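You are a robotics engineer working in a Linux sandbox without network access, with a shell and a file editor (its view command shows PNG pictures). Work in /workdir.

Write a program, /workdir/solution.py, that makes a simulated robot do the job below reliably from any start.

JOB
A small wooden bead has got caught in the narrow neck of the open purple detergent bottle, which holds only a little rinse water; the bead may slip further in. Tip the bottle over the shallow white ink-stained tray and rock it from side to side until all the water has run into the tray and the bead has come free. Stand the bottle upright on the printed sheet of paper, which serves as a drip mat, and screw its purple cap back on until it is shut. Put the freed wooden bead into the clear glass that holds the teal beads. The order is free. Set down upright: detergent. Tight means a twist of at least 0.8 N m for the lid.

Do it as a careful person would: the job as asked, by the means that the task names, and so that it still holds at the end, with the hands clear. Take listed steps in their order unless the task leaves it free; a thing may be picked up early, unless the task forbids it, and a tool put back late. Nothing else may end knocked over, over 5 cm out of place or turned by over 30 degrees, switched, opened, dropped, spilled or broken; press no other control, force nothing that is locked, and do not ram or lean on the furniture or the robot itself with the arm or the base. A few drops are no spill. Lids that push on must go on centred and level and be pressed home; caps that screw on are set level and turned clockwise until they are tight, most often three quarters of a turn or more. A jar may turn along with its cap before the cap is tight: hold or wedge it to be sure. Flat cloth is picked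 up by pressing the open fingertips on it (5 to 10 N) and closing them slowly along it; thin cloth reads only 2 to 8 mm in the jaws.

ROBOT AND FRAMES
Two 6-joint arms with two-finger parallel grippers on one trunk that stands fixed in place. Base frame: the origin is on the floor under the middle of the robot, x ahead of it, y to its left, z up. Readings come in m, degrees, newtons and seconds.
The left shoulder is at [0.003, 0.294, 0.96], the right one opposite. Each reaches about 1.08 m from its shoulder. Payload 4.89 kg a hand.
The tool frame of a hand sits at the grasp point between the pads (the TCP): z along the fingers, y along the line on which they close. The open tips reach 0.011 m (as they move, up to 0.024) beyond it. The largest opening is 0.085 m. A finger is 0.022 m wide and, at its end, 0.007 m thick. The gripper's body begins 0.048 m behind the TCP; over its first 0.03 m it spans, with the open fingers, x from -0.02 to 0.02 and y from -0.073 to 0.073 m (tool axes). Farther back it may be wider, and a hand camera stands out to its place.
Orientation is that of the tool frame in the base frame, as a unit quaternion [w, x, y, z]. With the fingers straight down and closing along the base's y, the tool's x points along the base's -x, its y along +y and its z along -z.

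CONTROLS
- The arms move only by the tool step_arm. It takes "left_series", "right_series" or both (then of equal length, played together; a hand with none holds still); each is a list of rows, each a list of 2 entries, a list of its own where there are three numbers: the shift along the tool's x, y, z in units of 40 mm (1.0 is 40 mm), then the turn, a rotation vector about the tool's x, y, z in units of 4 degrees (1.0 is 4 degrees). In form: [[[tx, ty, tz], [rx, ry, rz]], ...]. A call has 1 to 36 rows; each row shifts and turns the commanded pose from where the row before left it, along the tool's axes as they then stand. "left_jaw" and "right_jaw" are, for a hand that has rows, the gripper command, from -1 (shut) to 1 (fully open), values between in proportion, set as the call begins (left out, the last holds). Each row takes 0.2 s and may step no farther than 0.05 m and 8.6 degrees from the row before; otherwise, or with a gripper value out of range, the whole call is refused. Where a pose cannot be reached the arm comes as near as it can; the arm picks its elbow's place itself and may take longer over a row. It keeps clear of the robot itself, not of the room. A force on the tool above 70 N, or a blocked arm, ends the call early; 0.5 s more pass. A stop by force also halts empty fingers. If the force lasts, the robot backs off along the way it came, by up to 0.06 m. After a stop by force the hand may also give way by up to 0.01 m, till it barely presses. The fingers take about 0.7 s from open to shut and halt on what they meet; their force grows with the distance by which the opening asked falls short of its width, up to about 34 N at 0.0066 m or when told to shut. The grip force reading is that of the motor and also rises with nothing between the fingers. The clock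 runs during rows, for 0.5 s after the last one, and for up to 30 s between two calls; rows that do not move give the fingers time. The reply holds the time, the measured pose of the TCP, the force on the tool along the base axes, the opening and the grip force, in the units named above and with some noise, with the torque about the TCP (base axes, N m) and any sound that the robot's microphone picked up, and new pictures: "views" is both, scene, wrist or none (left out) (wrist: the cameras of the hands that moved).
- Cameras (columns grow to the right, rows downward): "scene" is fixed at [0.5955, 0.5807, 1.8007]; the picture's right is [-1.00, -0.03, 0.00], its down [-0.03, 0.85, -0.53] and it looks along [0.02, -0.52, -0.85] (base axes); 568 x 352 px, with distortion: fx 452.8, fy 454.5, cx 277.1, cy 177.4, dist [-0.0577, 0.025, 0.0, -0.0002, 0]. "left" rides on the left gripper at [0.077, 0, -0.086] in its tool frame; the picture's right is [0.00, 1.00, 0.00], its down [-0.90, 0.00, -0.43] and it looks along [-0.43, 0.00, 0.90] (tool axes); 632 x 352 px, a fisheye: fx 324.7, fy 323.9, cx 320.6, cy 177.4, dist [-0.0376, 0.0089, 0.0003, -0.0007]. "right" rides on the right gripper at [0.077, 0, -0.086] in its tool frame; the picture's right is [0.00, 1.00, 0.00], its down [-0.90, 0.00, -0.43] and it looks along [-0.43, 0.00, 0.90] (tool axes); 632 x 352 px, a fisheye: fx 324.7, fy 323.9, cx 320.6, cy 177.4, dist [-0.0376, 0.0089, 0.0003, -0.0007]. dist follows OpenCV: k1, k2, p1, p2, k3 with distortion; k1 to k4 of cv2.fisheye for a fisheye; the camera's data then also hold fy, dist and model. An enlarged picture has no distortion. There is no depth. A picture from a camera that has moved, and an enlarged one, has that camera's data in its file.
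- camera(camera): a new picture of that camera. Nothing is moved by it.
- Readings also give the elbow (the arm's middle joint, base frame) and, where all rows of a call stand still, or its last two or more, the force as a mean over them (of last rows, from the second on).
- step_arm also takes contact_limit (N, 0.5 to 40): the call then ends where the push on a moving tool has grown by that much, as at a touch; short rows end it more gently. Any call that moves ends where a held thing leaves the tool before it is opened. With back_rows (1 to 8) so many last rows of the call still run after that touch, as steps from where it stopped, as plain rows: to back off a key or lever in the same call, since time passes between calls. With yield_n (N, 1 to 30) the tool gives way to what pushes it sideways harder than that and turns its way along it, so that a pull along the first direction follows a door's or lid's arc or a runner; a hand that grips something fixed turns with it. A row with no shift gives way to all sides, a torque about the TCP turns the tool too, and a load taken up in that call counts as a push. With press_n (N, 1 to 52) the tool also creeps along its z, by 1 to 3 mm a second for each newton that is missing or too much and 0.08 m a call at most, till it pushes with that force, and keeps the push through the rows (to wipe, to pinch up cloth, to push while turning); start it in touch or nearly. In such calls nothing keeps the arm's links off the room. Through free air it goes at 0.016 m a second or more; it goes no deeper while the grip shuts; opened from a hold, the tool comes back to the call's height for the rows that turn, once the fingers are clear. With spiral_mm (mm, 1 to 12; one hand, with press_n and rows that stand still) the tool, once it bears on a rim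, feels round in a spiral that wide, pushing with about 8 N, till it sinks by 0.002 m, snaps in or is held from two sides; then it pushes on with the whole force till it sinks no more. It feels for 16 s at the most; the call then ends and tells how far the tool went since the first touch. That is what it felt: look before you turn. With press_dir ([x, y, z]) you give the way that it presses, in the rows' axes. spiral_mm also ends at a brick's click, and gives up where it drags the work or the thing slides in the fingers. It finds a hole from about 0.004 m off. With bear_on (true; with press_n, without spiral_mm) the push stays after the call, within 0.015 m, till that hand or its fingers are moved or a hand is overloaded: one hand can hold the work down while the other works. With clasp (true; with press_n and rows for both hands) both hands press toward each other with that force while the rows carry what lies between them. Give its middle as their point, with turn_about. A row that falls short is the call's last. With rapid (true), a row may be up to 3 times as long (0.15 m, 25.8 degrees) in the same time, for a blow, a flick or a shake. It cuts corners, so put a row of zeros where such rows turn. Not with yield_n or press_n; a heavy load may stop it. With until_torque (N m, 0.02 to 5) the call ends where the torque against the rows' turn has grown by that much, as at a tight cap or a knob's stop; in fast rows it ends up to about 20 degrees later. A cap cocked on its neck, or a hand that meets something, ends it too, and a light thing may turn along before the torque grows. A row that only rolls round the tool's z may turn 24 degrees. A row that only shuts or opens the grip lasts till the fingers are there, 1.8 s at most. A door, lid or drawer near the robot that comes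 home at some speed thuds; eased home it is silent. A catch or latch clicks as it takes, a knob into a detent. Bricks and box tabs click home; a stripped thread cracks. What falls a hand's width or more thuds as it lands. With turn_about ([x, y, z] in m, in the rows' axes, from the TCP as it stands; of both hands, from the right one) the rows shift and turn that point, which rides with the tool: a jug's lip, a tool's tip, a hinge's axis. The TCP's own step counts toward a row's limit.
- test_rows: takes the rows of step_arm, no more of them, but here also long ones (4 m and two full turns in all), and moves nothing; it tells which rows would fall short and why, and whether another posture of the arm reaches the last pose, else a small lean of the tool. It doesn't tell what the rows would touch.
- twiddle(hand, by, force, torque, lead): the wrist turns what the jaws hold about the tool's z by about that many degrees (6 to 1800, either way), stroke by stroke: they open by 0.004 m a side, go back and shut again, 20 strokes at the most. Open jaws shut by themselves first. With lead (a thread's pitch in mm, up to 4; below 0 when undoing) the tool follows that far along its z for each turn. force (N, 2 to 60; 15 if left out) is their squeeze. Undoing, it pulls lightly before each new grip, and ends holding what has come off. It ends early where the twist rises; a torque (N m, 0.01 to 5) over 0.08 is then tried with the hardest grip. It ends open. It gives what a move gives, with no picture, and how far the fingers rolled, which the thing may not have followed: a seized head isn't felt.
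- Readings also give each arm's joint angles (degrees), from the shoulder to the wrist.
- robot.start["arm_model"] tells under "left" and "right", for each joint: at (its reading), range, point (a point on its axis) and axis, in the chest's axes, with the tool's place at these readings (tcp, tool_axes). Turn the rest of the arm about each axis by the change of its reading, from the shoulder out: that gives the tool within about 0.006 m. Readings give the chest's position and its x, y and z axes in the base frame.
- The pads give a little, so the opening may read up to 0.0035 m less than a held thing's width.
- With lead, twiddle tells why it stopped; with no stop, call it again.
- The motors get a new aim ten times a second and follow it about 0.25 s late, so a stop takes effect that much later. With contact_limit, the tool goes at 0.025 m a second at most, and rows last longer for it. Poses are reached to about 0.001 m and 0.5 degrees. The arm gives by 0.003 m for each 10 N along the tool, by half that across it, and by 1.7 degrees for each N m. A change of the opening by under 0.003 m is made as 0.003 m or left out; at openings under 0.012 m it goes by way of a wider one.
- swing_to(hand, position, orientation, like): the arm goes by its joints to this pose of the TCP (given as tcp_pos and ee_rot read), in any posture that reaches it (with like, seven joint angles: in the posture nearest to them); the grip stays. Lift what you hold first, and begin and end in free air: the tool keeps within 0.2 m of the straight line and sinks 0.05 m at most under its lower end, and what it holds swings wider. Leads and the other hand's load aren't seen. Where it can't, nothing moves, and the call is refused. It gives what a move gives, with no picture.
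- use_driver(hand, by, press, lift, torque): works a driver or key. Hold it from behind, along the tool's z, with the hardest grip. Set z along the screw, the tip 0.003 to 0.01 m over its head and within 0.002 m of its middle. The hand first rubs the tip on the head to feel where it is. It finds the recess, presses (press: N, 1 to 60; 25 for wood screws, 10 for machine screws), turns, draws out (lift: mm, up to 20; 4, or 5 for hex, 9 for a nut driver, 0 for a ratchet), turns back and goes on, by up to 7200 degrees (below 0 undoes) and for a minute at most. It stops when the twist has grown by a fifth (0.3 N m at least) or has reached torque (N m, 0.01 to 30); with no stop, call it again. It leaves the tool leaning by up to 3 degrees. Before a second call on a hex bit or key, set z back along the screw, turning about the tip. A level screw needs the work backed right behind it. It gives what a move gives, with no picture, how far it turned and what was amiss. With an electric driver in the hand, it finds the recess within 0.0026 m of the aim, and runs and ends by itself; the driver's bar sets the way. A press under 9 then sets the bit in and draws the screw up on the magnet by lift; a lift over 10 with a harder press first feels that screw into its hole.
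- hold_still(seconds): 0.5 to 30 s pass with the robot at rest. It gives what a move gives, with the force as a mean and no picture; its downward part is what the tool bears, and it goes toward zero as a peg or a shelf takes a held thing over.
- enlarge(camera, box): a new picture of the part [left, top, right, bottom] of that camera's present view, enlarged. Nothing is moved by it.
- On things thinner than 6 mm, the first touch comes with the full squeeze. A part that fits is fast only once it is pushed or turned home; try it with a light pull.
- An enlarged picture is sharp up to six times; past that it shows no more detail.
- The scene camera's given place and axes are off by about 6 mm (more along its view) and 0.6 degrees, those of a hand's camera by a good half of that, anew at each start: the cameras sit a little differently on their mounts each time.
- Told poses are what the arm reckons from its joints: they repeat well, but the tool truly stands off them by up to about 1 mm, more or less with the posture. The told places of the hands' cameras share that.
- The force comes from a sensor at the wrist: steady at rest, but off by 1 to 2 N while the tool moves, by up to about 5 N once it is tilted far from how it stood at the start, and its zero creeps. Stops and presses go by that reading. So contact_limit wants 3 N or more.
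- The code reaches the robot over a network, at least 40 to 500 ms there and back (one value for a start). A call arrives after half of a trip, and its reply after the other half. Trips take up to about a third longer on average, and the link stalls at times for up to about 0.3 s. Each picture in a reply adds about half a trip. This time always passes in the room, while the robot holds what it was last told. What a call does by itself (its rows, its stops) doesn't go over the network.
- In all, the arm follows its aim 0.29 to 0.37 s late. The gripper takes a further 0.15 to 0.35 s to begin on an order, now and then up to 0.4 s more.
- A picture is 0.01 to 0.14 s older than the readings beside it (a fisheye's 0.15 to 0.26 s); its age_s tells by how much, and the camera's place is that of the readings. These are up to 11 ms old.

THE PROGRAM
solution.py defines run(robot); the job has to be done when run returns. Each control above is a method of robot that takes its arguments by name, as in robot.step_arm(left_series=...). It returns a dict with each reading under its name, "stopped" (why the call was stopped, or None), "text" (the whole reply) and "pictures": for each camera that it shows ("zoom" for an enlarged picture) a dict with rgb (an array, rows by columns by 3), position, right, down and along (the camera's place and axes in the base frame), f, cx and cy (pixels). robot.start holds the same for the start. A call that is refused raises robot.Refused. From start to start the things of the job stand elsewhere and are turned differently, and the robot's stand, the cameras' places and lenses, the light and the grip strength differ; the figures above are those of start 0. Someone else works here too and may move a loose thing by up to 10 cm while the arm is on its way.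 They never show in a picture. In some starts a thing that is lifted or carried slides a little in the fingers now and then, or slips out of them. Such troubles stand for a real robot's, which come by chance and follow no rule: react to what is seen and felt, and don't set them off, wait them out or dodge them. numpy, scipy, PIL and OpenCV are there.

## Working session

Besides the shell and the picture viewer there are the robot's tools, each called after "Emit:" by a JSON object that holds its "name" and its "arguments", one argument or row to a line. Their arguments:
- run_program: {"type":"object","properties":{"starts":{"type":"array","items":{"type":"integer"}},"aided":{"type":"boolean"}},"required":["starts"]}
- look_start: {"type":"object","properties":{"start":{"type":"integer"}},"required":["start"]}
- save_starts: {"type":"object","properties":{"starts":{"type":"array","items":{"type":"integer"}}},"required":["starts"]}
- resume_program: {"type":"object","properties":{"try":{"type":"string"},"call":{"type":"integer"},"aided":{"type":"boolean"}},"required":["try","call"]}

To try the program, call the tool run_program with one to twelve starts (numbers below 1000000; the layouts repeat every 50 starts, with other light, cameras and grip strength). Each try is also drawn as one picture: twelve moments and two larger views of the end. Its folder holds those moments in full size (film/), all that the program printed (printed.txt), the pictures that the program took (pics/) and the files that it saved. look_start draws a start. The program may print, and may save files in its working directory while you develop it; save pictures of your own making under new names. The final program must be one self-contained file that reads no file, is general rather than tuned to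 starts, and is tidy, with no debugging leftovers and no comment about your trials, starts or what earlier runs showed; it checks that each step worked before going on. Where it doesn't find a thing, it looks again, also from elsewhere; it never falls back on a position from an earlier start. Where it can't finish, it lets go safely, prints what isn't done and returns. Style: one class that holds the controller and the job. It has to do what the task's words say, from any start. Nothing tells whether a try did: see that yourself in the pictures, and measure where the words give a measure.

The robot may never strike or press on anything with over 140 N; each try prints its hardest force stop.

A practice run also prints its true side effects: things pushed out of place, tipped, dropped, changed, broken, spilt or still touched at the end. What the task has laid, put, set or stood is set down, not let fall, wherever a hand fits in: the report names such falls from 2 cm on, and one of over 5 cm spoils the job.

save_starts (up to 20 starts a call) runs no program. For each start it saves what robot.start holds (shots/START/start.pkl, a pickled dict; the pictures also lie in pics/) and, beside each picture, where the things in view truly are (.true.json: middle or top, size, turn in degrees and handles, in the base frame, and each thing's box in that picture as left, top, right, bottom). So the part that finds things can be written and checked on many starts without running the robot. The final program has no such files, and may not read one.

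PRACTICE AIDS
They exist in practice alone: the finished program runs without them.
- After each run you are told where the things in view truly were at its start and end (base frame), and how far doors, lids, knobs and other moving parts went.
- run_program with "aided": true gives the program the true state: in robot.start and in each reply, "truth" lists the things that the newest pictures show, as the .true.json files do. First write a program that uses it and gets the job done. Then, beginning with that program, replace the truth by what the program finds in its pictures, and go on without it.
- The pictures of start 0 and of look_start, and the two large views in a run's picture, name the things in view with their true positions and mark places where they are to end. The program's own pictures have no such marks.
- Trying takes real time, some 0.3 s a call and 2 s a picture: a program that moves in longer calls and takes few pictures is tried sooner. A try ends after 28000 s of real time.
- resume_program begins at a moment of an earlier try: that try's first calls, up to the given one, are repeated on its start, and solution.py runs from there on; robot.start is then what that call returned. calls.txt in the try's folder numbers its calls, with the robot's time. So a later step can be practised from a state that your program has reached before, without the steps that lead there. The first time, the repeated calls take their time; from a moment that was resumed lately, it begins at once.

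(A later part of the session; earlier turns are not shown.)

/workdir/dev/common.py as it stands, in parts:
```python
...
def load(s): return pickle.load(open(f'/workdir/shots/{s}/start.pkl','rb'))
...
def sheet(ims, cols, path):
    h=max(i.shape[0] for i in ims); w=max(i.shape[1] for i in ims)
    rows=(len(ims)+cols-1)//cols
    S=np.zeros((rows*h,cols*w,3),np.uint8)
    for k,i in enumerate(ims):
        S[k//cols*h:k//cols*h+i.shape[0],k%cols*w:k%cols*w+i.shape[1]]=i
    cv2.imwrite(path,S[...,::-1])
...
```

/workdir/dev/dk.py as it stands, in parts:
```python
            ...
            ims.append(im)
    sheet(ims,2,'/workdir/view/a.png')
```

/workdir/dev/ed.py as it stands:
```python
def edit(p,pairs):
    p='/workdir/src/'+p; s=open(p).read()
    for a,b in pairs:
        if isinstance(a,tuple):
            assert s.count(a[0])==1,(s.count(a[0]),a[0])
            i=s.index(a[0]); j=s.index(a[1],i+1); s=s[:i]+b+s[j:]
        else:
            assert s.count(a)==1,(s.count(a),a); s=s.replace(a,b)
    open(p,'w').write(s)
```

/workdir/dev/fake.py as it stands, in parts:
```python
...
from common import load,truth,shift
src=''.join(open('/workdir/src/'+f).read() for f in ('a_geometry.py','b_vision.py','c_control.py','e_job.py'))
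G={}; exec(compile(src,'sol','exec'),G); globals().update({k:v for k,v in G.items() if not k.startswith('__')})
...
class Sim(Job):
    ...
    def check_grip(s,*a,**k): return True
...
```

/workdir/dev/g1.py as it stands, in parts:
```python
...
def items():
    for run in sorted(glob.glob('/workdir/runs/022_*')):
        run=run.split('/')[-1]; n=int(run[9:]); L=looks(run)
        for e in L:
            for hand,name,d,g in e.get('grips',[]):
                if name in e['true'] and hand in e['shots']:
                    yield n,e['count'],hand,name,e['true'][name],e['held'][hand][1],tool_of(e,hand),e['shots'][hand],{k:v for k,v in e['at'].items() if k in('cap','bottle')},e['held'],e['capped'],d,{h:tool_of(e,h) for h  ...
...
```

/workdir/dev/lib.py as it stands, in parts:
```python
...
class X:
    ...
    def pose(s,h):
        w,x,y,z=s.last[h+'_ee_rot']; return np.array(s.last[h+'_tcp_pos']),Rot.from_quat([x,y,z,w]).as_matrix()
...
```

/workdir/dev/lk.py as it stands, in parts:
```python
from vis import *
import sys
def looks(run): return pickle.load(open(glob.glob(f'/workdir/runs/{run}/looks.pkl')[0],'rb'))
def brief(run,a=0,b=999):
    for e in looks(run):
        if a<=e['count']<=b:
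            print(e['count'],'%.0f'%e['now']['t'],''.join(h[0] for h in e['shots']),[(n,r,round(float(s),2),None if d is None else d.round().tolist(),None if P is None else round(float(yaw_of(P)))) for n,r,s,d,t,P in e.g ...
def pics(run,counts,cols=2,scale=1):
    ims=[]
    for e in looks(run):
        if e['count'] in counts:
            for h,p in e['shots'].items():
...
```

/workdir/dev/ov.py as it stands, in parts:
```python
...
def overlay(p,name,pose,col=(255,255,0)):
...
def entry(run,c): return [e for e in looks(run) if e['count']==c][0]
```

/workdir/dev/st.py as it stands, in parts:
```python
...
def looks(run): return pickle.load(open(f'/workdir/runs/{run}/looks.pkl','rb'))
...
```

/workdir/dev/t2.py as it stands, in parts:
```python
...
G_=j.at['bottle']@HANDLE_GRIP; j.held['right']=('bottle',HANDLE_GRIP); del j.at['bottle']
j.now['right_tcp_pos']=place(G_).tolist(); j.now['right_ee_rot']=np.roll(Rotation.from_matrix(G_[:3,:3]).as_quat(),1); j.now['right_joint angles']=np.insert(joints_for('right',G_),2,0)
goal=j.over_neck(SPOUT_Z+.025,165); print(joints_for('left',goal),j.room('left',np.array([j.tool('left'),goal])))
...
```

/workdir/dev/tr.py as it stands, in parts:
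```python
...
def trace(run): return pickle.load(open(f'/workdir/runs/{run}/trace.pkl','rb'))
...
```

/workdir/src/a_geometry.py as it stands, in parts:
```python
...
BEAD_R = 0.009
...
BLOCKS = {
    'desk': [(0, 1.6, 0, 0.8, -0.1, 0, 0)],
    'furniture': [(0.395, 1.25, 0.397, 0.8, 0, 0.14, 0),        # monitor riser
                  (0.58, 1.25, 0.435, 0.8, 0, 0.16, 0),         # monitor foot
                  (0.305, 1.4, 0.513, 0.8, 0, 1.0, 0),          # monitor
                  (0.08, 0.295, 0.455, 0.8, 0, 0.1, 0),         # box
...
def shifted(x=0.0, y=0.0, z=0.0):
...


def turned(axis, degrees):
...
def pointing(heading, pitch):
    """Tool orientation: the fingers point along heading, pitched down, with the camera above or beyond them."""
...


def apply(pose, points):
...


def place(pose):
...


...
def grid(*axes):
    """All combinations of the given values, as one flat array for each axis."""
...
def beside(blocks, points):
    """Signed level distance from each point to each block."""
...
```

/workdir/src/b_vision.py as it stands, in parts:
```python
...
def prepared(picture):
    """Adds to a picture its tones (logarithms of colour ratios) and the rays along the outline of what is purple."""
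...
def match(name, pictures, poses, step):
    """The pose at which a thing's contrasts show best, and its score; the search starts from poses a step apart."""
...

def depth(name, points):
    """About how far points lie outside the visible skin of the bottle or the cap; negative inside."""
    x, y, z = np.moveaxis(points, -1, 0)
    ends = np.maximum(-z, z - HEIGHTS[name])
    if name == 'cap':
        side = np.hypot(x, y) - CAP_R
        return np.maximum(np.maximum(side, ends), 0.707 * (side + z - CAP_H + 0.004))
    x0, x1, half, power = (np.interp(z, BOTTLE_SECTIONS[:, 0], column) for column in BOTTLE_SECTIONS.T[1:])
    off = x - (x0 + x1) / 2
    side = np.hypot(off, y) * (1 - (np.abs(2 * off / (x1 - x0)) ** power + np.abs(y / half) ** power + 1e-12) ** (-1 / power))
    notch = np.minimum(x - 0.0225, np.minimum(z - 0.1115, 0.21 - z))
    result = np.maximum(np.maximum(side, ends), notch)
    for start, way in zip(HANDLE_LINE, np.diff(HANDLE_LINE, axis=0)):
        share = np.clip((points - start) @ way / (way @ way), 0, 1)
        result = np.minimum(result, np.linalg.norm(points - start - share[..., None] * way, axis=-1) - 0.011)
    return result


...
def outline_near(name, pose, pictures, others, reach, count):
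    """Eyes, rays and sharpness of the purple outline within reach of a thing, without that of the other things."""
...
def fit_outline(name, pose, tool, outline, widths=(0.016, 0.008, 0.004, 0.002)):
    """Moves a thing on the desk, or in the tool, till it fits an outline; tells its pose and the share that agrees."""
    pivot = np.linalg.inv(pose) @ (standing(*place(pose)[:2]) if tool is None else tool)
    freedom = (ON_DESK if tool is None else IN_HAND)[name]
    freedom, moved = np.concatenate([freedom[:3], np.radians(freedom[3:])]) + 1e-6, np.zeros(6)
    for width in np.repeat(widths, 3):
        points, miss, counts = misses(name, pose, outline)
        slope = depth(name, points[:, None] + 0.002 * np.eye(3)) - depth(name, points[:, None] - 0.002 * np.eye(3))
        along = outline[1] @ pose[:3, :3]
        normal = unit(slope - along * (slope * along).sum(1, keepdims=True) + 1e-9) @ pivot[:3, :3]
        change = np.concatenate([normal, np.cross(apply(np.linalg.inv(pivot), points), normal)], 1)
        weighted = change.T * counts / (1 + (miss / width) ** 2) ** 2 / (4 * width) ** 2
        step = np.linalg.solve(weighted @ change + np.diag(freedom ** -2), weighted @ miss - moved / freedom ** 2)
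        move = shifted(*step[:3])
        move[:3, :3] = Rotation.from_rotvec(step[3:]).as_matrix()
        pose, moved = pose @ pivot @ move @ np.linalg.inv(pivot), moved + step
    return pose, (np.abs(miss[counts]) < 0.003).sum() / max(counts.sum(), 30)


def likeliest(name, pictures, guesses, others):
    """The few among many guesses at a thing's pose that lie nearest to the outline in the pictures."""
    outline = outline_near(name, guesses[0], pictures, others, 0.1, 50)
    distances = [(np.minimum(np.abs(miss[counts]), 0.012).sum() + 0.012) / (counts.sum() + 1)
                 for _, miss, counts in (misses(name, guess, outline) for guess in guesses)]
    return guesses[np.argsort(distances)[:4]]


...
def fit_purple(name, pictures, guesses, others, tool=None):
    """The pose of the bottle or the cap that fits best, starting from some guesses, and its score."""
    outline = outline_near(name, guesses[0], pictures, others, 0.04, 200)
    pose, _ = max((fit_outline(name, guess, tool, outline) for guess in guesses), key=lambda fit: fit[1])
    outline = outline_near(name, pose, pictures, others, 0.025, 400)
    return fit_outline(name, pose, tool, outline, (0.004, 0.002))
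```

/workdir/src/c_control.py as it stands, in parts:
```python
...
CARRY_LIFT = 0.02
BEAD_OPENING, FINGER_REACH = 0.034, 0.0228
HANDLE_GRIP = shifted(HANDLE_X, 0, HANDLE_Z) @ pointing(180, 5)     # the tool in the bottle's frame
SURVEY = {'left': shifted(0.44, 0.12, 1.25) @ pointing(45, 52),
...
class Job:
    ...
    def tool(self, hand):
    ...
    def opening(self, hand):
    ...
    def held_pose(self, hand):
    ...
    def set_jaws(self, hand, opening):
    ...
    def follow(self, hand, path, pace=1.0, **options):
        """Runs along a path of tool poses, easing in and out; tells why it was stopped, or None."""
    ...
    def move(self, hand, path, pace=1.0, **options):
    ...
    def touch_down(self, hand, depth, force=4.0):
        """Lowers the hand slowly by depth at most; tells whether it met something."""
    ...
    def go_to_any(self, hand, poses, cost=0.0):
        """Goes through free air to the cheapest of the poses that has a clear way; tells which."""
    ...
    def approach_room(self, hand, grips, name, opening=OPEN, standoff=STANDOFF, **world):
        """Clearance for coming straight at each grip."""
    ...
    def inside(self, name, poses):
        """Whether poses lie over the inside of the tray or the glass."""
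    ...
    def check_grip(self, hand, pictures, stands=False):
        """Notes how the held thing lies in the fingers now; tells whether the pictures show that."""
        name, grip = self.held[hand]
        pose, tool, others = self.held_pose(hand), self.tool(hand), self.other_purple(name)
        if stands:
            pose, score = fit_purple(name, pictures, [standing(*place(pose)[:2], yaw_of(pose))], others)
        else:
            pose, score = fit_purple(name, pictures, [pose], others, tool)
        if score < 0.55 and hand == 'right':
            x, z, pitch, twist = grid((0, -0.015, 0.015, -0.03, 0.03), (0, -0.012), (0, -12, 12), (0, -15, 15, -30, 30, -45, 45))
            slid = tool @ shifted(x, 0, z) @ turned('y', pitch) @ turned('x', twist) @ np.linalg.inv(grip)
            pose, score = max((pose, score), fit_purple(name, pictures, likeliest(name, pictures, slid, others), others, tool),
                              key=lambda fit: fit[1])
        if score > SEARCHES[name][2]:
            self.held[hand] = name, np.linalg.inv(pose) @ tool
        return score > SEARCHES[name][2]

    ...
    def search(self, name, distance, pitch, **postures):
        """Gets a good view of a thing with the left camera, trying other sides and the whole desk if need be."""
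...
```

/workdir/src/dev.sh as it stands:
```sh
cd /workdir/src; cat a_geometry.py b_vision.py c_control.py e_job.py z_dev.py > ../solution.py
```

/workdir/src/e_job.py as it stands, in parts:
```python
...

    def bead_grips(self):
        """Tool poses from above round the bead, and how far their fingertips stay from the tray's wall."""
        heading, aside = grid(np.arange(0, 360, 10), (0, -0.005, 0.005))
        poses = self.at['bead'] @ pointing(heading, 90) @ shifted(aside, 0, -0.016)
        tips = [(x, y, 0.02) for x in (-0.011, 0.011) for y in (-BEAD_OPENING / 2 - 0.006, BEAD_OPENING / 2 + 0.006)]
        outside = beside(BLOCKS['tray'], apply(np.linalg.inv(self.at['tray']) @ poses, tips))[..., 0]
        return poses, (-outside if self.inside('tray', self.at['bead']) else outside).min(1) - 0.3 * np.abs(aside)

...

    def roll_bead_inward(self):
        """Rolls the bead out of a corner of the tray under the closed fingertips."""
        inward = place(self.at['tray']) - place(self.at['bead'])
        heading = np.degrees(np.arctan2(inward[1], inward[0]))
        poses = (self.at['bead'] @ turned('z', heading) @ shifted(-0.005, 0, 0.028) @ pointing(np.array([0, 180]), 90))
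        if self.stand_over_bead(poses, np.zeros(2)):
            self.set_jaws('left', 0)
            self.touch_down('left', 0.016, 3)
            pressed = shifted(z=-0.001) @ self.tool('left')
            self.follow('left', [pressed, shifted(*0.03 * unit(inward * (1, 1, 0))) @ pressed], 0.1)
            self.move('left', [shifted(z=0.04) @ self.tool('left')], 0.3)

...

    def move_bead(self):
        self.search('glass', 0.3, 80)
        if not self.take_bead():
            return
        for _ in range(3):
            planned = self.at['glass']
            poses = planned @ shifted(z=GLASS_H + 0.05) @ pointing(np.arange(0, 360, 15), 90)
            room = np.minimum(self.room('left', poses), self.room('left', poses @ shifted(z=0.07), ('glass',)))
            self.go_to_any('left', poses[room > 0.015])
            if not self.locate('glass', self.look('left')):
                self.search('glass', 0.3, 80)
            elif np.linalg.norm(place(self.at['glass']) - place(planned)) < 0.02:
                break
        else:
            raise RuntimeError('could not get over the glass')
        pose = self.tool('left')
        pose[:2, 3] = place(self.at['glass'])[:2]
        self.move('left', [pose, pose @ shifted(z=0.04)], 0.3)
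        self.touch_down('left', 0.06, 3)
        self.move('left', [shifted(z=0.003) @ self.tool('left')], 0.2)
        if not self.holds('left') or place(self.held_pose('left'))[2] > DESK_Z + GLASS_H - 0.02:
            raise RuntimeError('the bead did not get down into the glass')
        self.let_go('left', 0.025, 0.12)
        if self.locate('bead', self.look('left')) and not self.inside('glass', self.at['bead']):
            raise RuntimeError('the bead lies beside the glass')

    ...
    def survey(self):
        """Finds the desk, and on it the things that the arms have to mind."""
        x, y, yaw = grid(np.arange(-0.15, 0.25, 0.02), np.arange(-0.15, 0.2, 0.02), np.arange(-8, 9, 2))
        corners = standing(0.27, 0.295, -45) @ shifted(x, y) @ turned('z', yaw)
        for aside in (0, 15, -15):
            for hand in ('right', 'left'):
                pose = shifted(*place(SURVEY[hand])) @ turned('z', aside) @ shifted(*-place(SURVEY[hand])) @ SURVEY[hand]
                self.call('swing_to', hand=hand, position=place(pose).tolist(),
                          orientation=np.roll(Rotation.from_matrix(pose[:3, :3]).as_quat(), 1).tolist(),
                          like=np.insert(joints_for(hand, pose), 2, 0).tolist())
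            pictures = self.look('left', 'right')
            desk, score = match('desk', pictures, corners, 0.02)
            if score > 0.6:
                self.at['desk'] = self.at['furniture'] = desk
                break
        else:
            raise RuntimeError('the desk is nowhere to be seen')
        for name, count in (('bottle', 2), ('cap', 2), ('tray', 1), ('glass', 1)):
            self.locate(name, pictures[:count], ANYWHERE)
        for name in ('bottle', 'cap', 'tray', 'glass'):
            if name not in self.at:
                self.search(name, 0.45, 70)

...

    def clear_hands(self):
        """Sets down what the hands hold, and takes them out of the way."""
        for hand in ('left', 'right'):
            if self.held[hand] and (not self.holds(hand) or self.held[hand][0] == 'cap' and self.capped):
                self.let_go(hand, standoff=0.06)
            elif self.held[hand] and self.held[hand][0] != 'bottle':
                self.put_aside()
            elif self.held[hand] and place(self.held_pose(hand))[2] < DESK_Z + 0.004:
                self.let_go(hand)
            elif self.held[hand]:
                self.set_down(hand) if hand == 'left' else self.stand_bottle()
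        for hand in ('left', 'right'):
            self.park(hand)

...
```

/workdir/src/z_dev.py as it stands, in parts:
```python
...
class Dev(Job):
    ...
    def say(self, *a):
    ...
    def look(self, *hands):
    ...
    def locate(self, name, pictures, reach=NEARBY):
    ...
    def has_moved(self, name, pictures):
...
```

```bash
cd /workdir/dev; PYTHONPATH=. python3 - <<'EOF'
from ed import edit
edit('c_control.py',[
("BEAD_OPENING, FINGER_REACH = 0.034, 0.0228\n","""BEAD_OPENING = 0.03
FINGERTIPS = np.transpose(grid((-0.011, 0.011), (-0.0215, 0.0215), [0.0228]))       # their corners, opened for the bead
"""),
])
edit('e_job.py',[
("match('desk', pictures, corners, 0.02)","match('desk', pictures[:1], corners, 0.02)"),
(("    def bead_grips(self):","    def move_bead(self):"),'''    def over_foot(self, poses):
        """How high the fingertips are above what the bead lies on."""
        return apply(poses, FINGERTIPS)[..., 2].min(-1) - place(self.at['bead'])[2] + BEAD_R

    def bead_grips(self):
        """Tool poses round the bead, and their costs: best from straight above, centred, and far from the tray's wall."""
        heading, pitch, aside = grid(np.arange(0, 360, 10), (90, 70, 110, 45), (0, -0.005, 0.005))
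        poses = self.at['bead'] @ pointing(heading, pitch) @ shifted(aside, 0, -0.016)
        lift = np.maximum(0.002 - self.over_foot(poses), 0)
        poses = shifted(z=lift) @ poses
        outside = beside(BLOCKS['tray'], apply(np.linalg.inv(self.at['tray']) @ poses, FINGERTIPS))[..., 0]
        wall = (-outside if self.inside('tray', self.at['bead']) else outside).min(1)
        cost = 400 * (np.maximum(0.014 - wall, 0) + lift) + 120 * np.abs(aside) + np.abs(pitch - 90) / 15
        clear = self.approach_room('left', poses, 'tray', BEAD_OPENING, 0.05) > 0.008
        return poses[clear], cost[clear]

    def pinch_bead(self):
        """Shuts the fingers on the bead, as low as they can get; tells whether they hold it."""
        poses, cost = self.bead_grips()
        grip = np.linalg.inv(self.at['bead']) @ poses[self.go_to_any('left', poses @ shifted(z=-0.05), cost)]
        if not self.locate('bead', self.look('left'), 0.02):
            return False
        self.move('left', shifted(z=np.array([0.03, 0.016])) @ self.at['bead'] @ grip, 0.3)
        self.touch_down('left', 0.027, 3)
        self.move('left', [shifted(z=0.004 if self.over_foot(self.tool('left')) < 0.002 else 0.0013) @ self.tool('left')], 0.2)
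        self.set_jaws('left', 0)
        return self.holds('left')

    def take_bead(self):
        """Picks the bead up; tells False if it lies in the glass already."""
        for _ in range(8):
            self.set_jaws('left', BEAD_OPENING)
            pictures = self.search('bead', 0.25, 85)
            self.locate('tray', pictures)
            self.has_moved('glass', pictures)
            if self.inside('glass', self.at['bead']):
                return False
            if self.pinch_bead():
                if self.over_foot(self.tool('left')) < 0.0065:
                    self.held['left'] = 'bead', np.linalg.inv(self.at['bead']) @ self.tool('left')
                    self.move('left', [shifted(z=0.04) @ self.tool('left')], 0.3)
                    return True
                # The tray's rim has stopped the fingers, which hold the bead only by its top: move it away from there.
                away = (place(self.at['tray']) - place(self.at['bead'])) * (1, 1, 0)
                away *= 0.6 if self.inside('tray', self.at['bead']) else -0.4
                self.follow('left', shifted(*np.outer((0, 1), away).T[:2], 0.0015) @ self.tool('left'), 0.2)
            self.set_jaws('left', BEAD_OPENING)
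            self.move('left', [shifted(z=0.04) @ self.tool('left')], 0.3)
        raise RuntimeError('could not pick up the bead')

'''),
])
edit('z_dev.py',[(("    def roll_bead_inward(self):","    def clear_hands(self):"),'''    def pinch_bead(self):
        holds = super().pinch_bead()
        self.say('pinch', holds, (1000 * place(np.linalg.inv(self.at['tray']) @ self.at['bead'])).round()[:2], 'over', round(1000 * self.over_foot(self.tool('left')), 1), 'w', self.opening('left'), 'pitch', round(np.degrees(np.arcsin(-self.tool('left')[2, 2]))))
        return holds

''')])
from ov import *
ims=[]
for c in (37,41,44,46,49):
    e=entry('030_start21',c)
    if 'right' not in e['shots']: continue
    p=e['shots']['right']; T=np.eye(4); n=e['now']; T[:3,3]=n['right_tcp_pos']; T[:3,:3]=Rotation.from_quat(np.roll(n['right_ee_rot'],-1)).as_matrix()
    im=overlay(p,'bottle',T@np.linalg.inv(e['grips'][-1][3])); cv2.putText(im,str(c),(5,18),0,.6,(255,255,0),1); ims.append(im)
sheet(ims[:4],2,'/workdir/view/a.png')
EOF
```

```text
Traceback (most recent call last):
  File "<stdin>", line 67, in <module>
  File "/workdir/dev/ov.py", line 1, in <module>
    from lk import *
  File "/workdir/dev/lk.py", line 1, in <module>
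    from vis import *
  File "/workdir/dev/vis.py", line 1, in <module>
    from data import *
  File "/workdir/dev/data.py", line 1, in <module>
    import pickle,glob,re,numpy as np,cv2
ModuleNotFoundError: No module named 'cv2'
```

```bash
cd /workdir/dev; python3 - <<'EOF'
from ov import *
ims=[]
for c in (37,41,44,46,49):
    try: e=entry('030_start21',c)
    except IndexError: continue
    if 'right' not in e['shots']: continue
    p=e['shots']['right']; T=np.eye(4); n=e['now']; T[:3,3]=n['right_tcp_pos']; T[:3,:3]=Rotation.from_quat(np.roll(n['right_ee_rot'],-1)).as_matrix()
    im=overlay(p,'bottle',T@np.linalg.inv(e['grips'][-1][3])); cv2.putText(im,str(c),(5,18),0,.6,(255,255,0),1); ims.append(im)
    print(c,e['true']['bottle'])
e=entry('030_start21',41); ims=ims[:3]+[e['shots']['left']['rgb']]
sheet(ims[:4],2,'/workdir/view/a.png')
EOF
```

```text
41 {'name': 'laundry detergent', 'centre': [0.812, 0.183, 0.995], 'size': [0.165, 0.092, 0.283], 'yaw': 174.0, 'tilt': 28, 'foot_top_z': [0.829, 1.161], 'handles': [[0.763, 0.189, 1.045]]}
44 {'name': 'laundry detergent', 'centre': [0.802, -0.026, 0.854], 'size': [0.165, 0.092, 0.283], 'yaw': 154.0, 'tilt': 81, 'foot_top_z': [0.77, 0.937], 'handles': [[0.753, 0.022, 0.871]]}
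46 {'name': 'laundry detergent', 'centre': [0.813, 0.18, 0.996], 'size': [0.165, 0.092, 0.283], 'yaw': 172.0, 'tilt': 26, 'foot_top_z': [0.829, 1.164], 'handles': [[0.762, 0.19, 1.043]]}
49 {'name': 'laundry detergent', 'centre': [0.888, 0.032, 0.885], 'size': [0.165, 0.092, 0.283], 'yaw': -152.0, 'tilt': 5, 'foot_top_z': [0.737, 1.033], 'handles': [[0.829, -0.001, 0.903]]}
```

View /workdir/view/a.png

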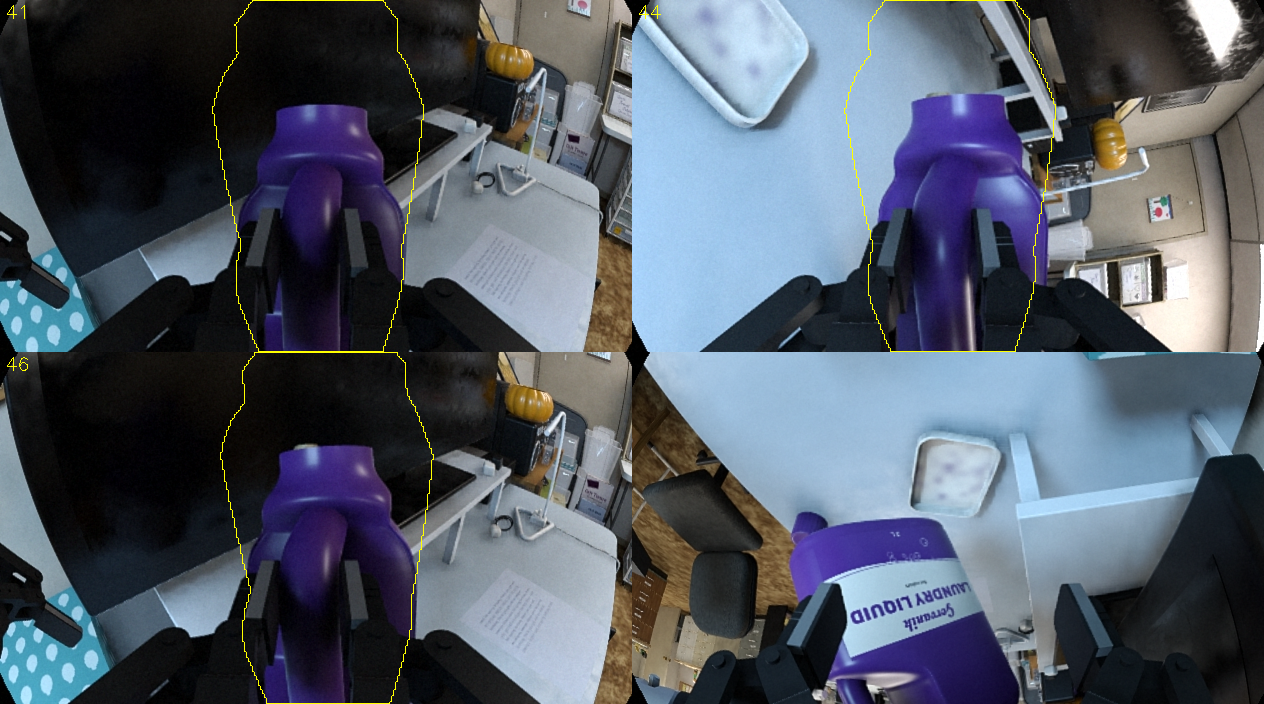

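```bash
cd /workdir/dev; cat > gset.py <<'EOF'
"""collects the in-hand looks of the right hand"""
from st import *
import os
S=[]
for d in sorted(glob.glob('/workdir/runs/0[23]*')):
    if not os.path.exists(d+'/looks.pkl') or not os.path.exists(d+'/trace.pkl'): continue
    run=os.path.basename(d); T={t['count']:t for t in pickle.load(open(d+'/trace.pkl','rb'))}
    for e in looks(run):
        w=T[e['count']]['where']
        if any(g[0]=='right' for g in e.get('grips',[])) and 'seat_cap' not in w and 'grip_handle' not in w and not w.endswith(('take_handle/look/look','take_handle/look')):
            if any(x['name']=='laundry detergent' for x in T[e['count']]['now'].get('truth') or []): S.append((run,w,e))
pickle.dump(S,open('gset.pkl','wb')); print(len(S))
EOF
python3 gset.py
cat > gev.py <<'EOF'
import sys,time
from st import *
from multiprocessing import Pool
S=pickle.load(open('gset.pkl','rb'))
def errs(pose,t):
    c=place(pose@shifted(z=.1415))-t['centre']; h=place(pose@shifted(.066,0,.157))-t['handles'][0]
    return 1000*np.linalg.norm(c),1000*np.linalg.norm(h),abs(np.degrees(np.arccos(np.clip(pose[2,2],-1,1)))-t['tilt'])
def one(a):
    i,both=a; run,w,e=S[i]
    j=Job(types.SimpleNamespace(start=e['now'])); j.at=dict(e['at']); j.held=dict(e['held']); j.capped=e['capped']
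    P=[prepared(p) for h,p in e['shots'].items() if both or h=='right']; t=time.time()
    before=errs(j.held_pose('right'),e['true']['bottle'])
    seen=j.check_grip('right',P)
    return (seen,*errs(j.held_pose('right'),e['true']['bottle']),before[0],time.time()-t)
if __name__=='__main__':
    both=len(sys.argv)>1 and sys.argv[1]=='both'; idx=[i for i in range(len(S)) if not both or len(S[i][2]['shots'])==2][::int(sys.argv[2]) if len(sys.argv)>2 else 1]
    with Pool(2) as p: R=np.array(p.map(one,[(i,both) for i in idx],8),float)
    print(len(R),'unseen',(R[:,0]==0).sum(),'centre',np.percentile(R[:,1],[50,90,97,100]).round(1),'handle',np.percentile(R[:,2],[50,90,97,100]).round(1),'tilt',np.percentile(R[:,3],[50,90,97,100]).round(1),'sec',R[:,5].mean().round(2))
    for k in np.argsort(-R[:,1])[:12]: print(S[idx[k]][0][:3],S[idx[k]][0][9:],S[idx[k]][2]['count'],R[k,:5].round().astype(int),end=' | ')
    print('\nunseen',[(S[idx[k]][0],S[idx[k]][2]['count']) for k in np.flatnonzero(R[:,0]==0)])
EOF
export OMP_NUM_THREADS=1 OPENBLAS_NUM_THREADS=1; time python3 gev.py; python3 gev.py both
```

```text
386
386 unseen 2 centre [ 3.   6.7 10.7 75.5] handle [ 4.6  6.9 12.  37. ] tilt [ 0.8  2.3  5.2 25.3] sec 0.42
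030 21 41 [ 1 76 35 25 70] | 030 21 46 [ 1 72 37 24 70] | 030 21 44 [ 0 69 34 11 69] | 023 27 136 [ 0 45  5  8 45] | 024 27 53 [ 1 28 29  0 48] | 030 21 49 [ 1 18 15  2 27] | 024 7 48 [ 1 15 30  6 60] | 023 27 138 [ 1 13 15  6 27] | 024 1 45 [ 1 13 33  1 51] | 023 27 140 [ 1 12 13  7 13] | 024 35 44 [ 1 11 35  5 29] | 030 19 66 [ 1 11  7  1  8] | 
unseen [('023_start27', 136), ('030_start21', 44)]
250 unseen 5 centre [ 3.   6.1  9.2 70.2] handle [ 4.6  7.1 10.6 33.6] tilt [ 0.7  1.7  2.4 27.6] sec 0.6
030 21 41 [ 0 70 33 28 70] | 030 21 44 [ 0 69 34 11 69] | 024 7 48 [ 0 60 13  1 60] | 024 27 53 [ 0 48 13  7 48] | 023 27 136 [ 0 45  5  8 45] | 024 1 45 [ 1 13 32  2 51] | 030 19 66 [ 1 11  8  1  8] | 024 35 44 [ 1 10 12  4 29] | 030 19 69 [ 1  9  7  1 12] | 023 39 40 [1 9 3 0 8] | 023 19 55 [1 8 6 1 3] | 030 39 44 [ 1  8  4  1 13] | 
unseen [('023_start27', 136), ('024_start27', 53), ('024_start7', 48), ('030_start21', 41), ('030_start21', 44)]
real	1m36.204s
user	2m23.174s
sys	0m13.362s
```

```bash
cd /workdir/dev; cp ../src/b_vision.py /tmp/b_vision_030.py; cp ../src/c_control.py /tmp/c_control_030.py; python3 - <<'EOF'
from ed import edit
edit('b_vision.py',[
("""        weighted = change.T * counts / (1""","""        weighted = change.T * np.where(counts, 1, DARK_WEIGHT) / (1"""),
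("""    return pose, (np.abs(miss[counts]) < 0.003).sum() / max(counts.sum(), 30)
""","""    grazes = np.abs(miss) < 0.003
    return pose, grazes.sum() / max((counts | grazes).sum(), 0.6 * len(miss), 30)
"""),
("""    distances = [(np.minimum(np.abs(miss[counts]), 0.012).sum() + 0.012) / (counts.sum() + 1)
""","""    distances = [np.minimum(np.abs(miss), np.where(counts, 0.012, 0.008)).sum()
"""),
("def depth(name, points):","import os\nDARK_WEIGHT = float(os.environ.get('DW', 0))\n\n\ndef depth(name, points):"),
])
edit('c_control.py',[
(("        if score < 0.55 and hand == 'right':","            pose, score = max("),"""        if score < float(os.environ.get('TH', 0.55)) and hand == 'right':
            pitch, along, twist = grid(np.arange(-36, 37, 12), np.arange(-0.045, 0.05, 0.015), np.arange(-45, 46, 15))
            slid = tool @ turned('y', pitch) @ shifted(along) @ turned('x', twist) @ np.linalg.inv(HANDLE_GRIP)
"""),
])
EOF
sed -i 's/return (seen,\*errs(j.held_pose(.right.),e\[.true.\]\[.bottle.\]),before\[0\],time.time()-t)/return (seen,*errs(j.held_pose("right"),e["true"]["bottle"]),before[0],time.time()-t,fit_purple("bottle",P,[j.held_pose("right")],j.other_purple("bottle"),j.tool("right"))[1])/; s/,.sec.,R\[:,5\].mean().round(2))/,"sec",R[:,5].mean().round(2),"score",np.percentile(R[:,6],[0,3,10,50,90]).round(2))/; s/R\[k,:5\].round().astype(int),end/R[k,:5].round().astype(int),R[k,6].round(2),end/' gev.py
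export OMP_NUM_THREADS=1 OPENBLAS_NUM_THREADS=1; DW=0 python3 gev.py; DW=0.3 python3 gev.py
```

```text
386 unseen 3 centre [  3.    6.7  77.7 144.7] handle [ 4.6  7.3 33.5 61.1] tilt [ 0.8  2.8  8.5 41.8] sec 0.44 score [0.12 0.52 0.56 0.64 0.71]
030 21 44 [  1 145  61  25  69] 0.68 | 030 39 50 [  1 116  50  19   9] 0.59 | 023 1 72 [  1 113  51  42  19] 0.64 | 024 1 35 [  1 110  46  38  17] 0.54 | 030 38 85 [  1 104  45  38   3] 0.65 | 030 38 95 [  1 102  42   3   1] 0.76 | 030 38 91 [  1 102  43   2   2] 0.74 | 023 21 63 [  1 101  22  42  19] 0.57 | 023 27 178 [  1 101  44   5  15] 0.61 | 030 38 52 [  1 101  32   0   9] 0.55 | 024 13 59 [ 1 96 35 24  7] 0.58 | 023 27 136 [ 1 87 48 15 45] 0.51 | 
unseen [('024_start7', 48), ('030_start21', 41), ('030_start21', 46)]
386 unseen 1 centre [  2.8   6.6  91.3 145.2] handle [ 4.7  7.4 35.3 61.4] tilt [ 0.8  2.8  8.5 41.5] sec 0.36 score [0.18 0.54 0.57 0.64 0.72]
030 21 44 [  1 145  61  24  69] 0.71 | 030 39 50 [  1 117  51  20   9] 0.62 | 023 1 72 [  1 113  52  42  19] 0.67 | 030 19 76 [  1 111  49  11   6] 0.65 | 030 38 52 [  1 107  43   5   9] 0.81 | 030 38 85 [  1 105  46  38   3] 0.7 | 030 38 91 [  1 104  44   2   2] 0.81 | 030 38 95 [  1 104  43   4   1] 0.8 | 023 21 63 [  1 101  23  41  19] 0.72 | 024 21 116 [ 1 99 41 39 19] 0.7 | 024 13 59 [ 1 98 37 25  7] 0.74 | 024 7 48 [ 1 94 32  6 60] 0.48 | 
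unseen [('030_start21', 46)]
```

```bash
cd /workdir/dev; python3 - <<'EOF'
from ed import edit
edit('b_vision.py',[
("""    outline = outline_near(name, guesses[0], pictures, others, 0.04, 200)""","""    outline = outline_near(name, guesses[0], pictures, others, 0.04 if tool is None else 0.15, 200)"""),
("""others, 0.025, 400)""","""others, 0.025 if tool is None else 0.15, 400)"""),
("others, 0.1, 50)","others, 0.2, 50)"),
])
EOF
export OMP_NUM_THREADS=1 OPENBLAS_NUM_THREADS=1; DW=0 python3 gev.py; DW=0.3 python3 gev.py
```

```text
386 unseen 3 centre [  3.    7.   91.3 144.7] handle [ 4.6  7.8 35.1 61.1] tilt [ 0.8  2.7 10.6 41.6] sec 0.38 score [0.1  0.51 0.56 0.63 0.71]
030 21 44 [  1 145  61  25  69] 0.68 | 030 39 50 [  1 116  50  19   9] 0.59 | 023 1 72 [  1 113  51  42  19] 0.64 | 024 1 35 [  1 110  46  38  17] 0.54 | 030 38 85 [  1 104  44  38   3] 0.65 | 030 7 48 [  1 103  44  11   1] 0.76 | 030 38 95 [  1 102  42   3   1] 0.76 | 030 38 91 [  1 102  43   2   2] 0.74 | 023 27 178 [  1 101  44   5  15] 0.61 | 030 38 52 [  1 101  32   0   9] 0.55 | 023 21 41 [ 1 98 34 32  7] 0.51 | 024 13 59 [ 1 96 35 24  7] 0.58 | 
unseen [('024_start7', 48), ('030_start21', 41), ('030_start21', 46)]
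386 unseen 2 centre [  2.8   6.6  98.7 145.2] handle [ 4.7  7.6 38.8 61.4] tilt [ 0.8  2.9 10.8 41.5] sec 0.37 score [0.12 0.54 0.57 0.64 0.72]
030 21 44 [  1 145  61  24  69] 0.71 | 030 39 50 [  1 117  51  20   9] 0.62 | 023 1 72 [  1 113  52  42  19] 0.67 | 030 19 76 [  1 111  49  11   6] 0.66 | 030 38 52 [  1 107  43   5   9] 0.81 | 030 38 85 [  1 105  46  38   3] 0.71 | 030 38 91 [  1 104  44   2   2] 0.81 | 030 7 48 [  1 104  45  11   1] 0.77 | 030 38 95 [  1 104  43   4   1] 0.8 | 023 14 50 [  1 102  42  10   4] 0.58 | 023 21 63 [  1 101  23  41  19] 0.72 | 024 21 116 [ 1 99 41 39 19] 0.7 | 
unseen [('030_start21', 41), ('030_start21', 46)]
```

```bash
cd /workdir; wc src/*.py; ls dev; ls runs | tail -15; ls /tmp/*_030.py
```

```text
  235  1558 11153 src/a_geometry.py
  233  1913 14138 src/b_vision.py
  334  2153 18989 src/c_control.py
  546  2957 30146 src/e_job.py
  117   637  6027 src/z_dev.py
 1465  9218 80453 total
aided_full.py
cache.pkl
cache.py
common.py
data.py
dbg.py
dk.py
e1.py
e10.py
e11.py
e2.py
e3.py
e4.py
e5.py
e6.py
e7.py
e8.py
e9.py
ed.py
ev1.py
ev10.py
ev11.py
ev12.py
ev13.py
ev14.py
ev15.py
ev16.py
ev2.py
ev3.py
ev4.py
ev5.py
ev6.py
ev7.py
ev8.py
ev9.py
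fake.py
fitmodel.py
fitmodel2.py
fk.sh
furn.py
g1.py
g2.py
g3.py
g4.py
gev.py
grips.pkl
gset.pkl
gset.py
lib.py
lk.py
model.pkl
ov.py
p1.py
p2.py
p3.py
p4.py
p5.py
paper.pkl
prof.py
rep.sh
s1.py
smoke.py
src_aided_backup
st.py
t1.py
t2.py
t3.py
tr.py
tri.py
v1.py
v2.py
v3.py
v4.py
v5.py
v6.py
v7.py
v8.py
v9.py
vis.py
x1.py
x_grip.py
x_rest.py
x_rest2.py
x_rest3.py
029_start36
029_start5
029_start8
030_start1
030_start12
030_start13
030_start16
030_start19
030_start21
030_start27
030_start35
030_start37
030_start38
030_start39
030_start7
/tmp/b_vision_030.py
/tmp/c_control_030.py
```

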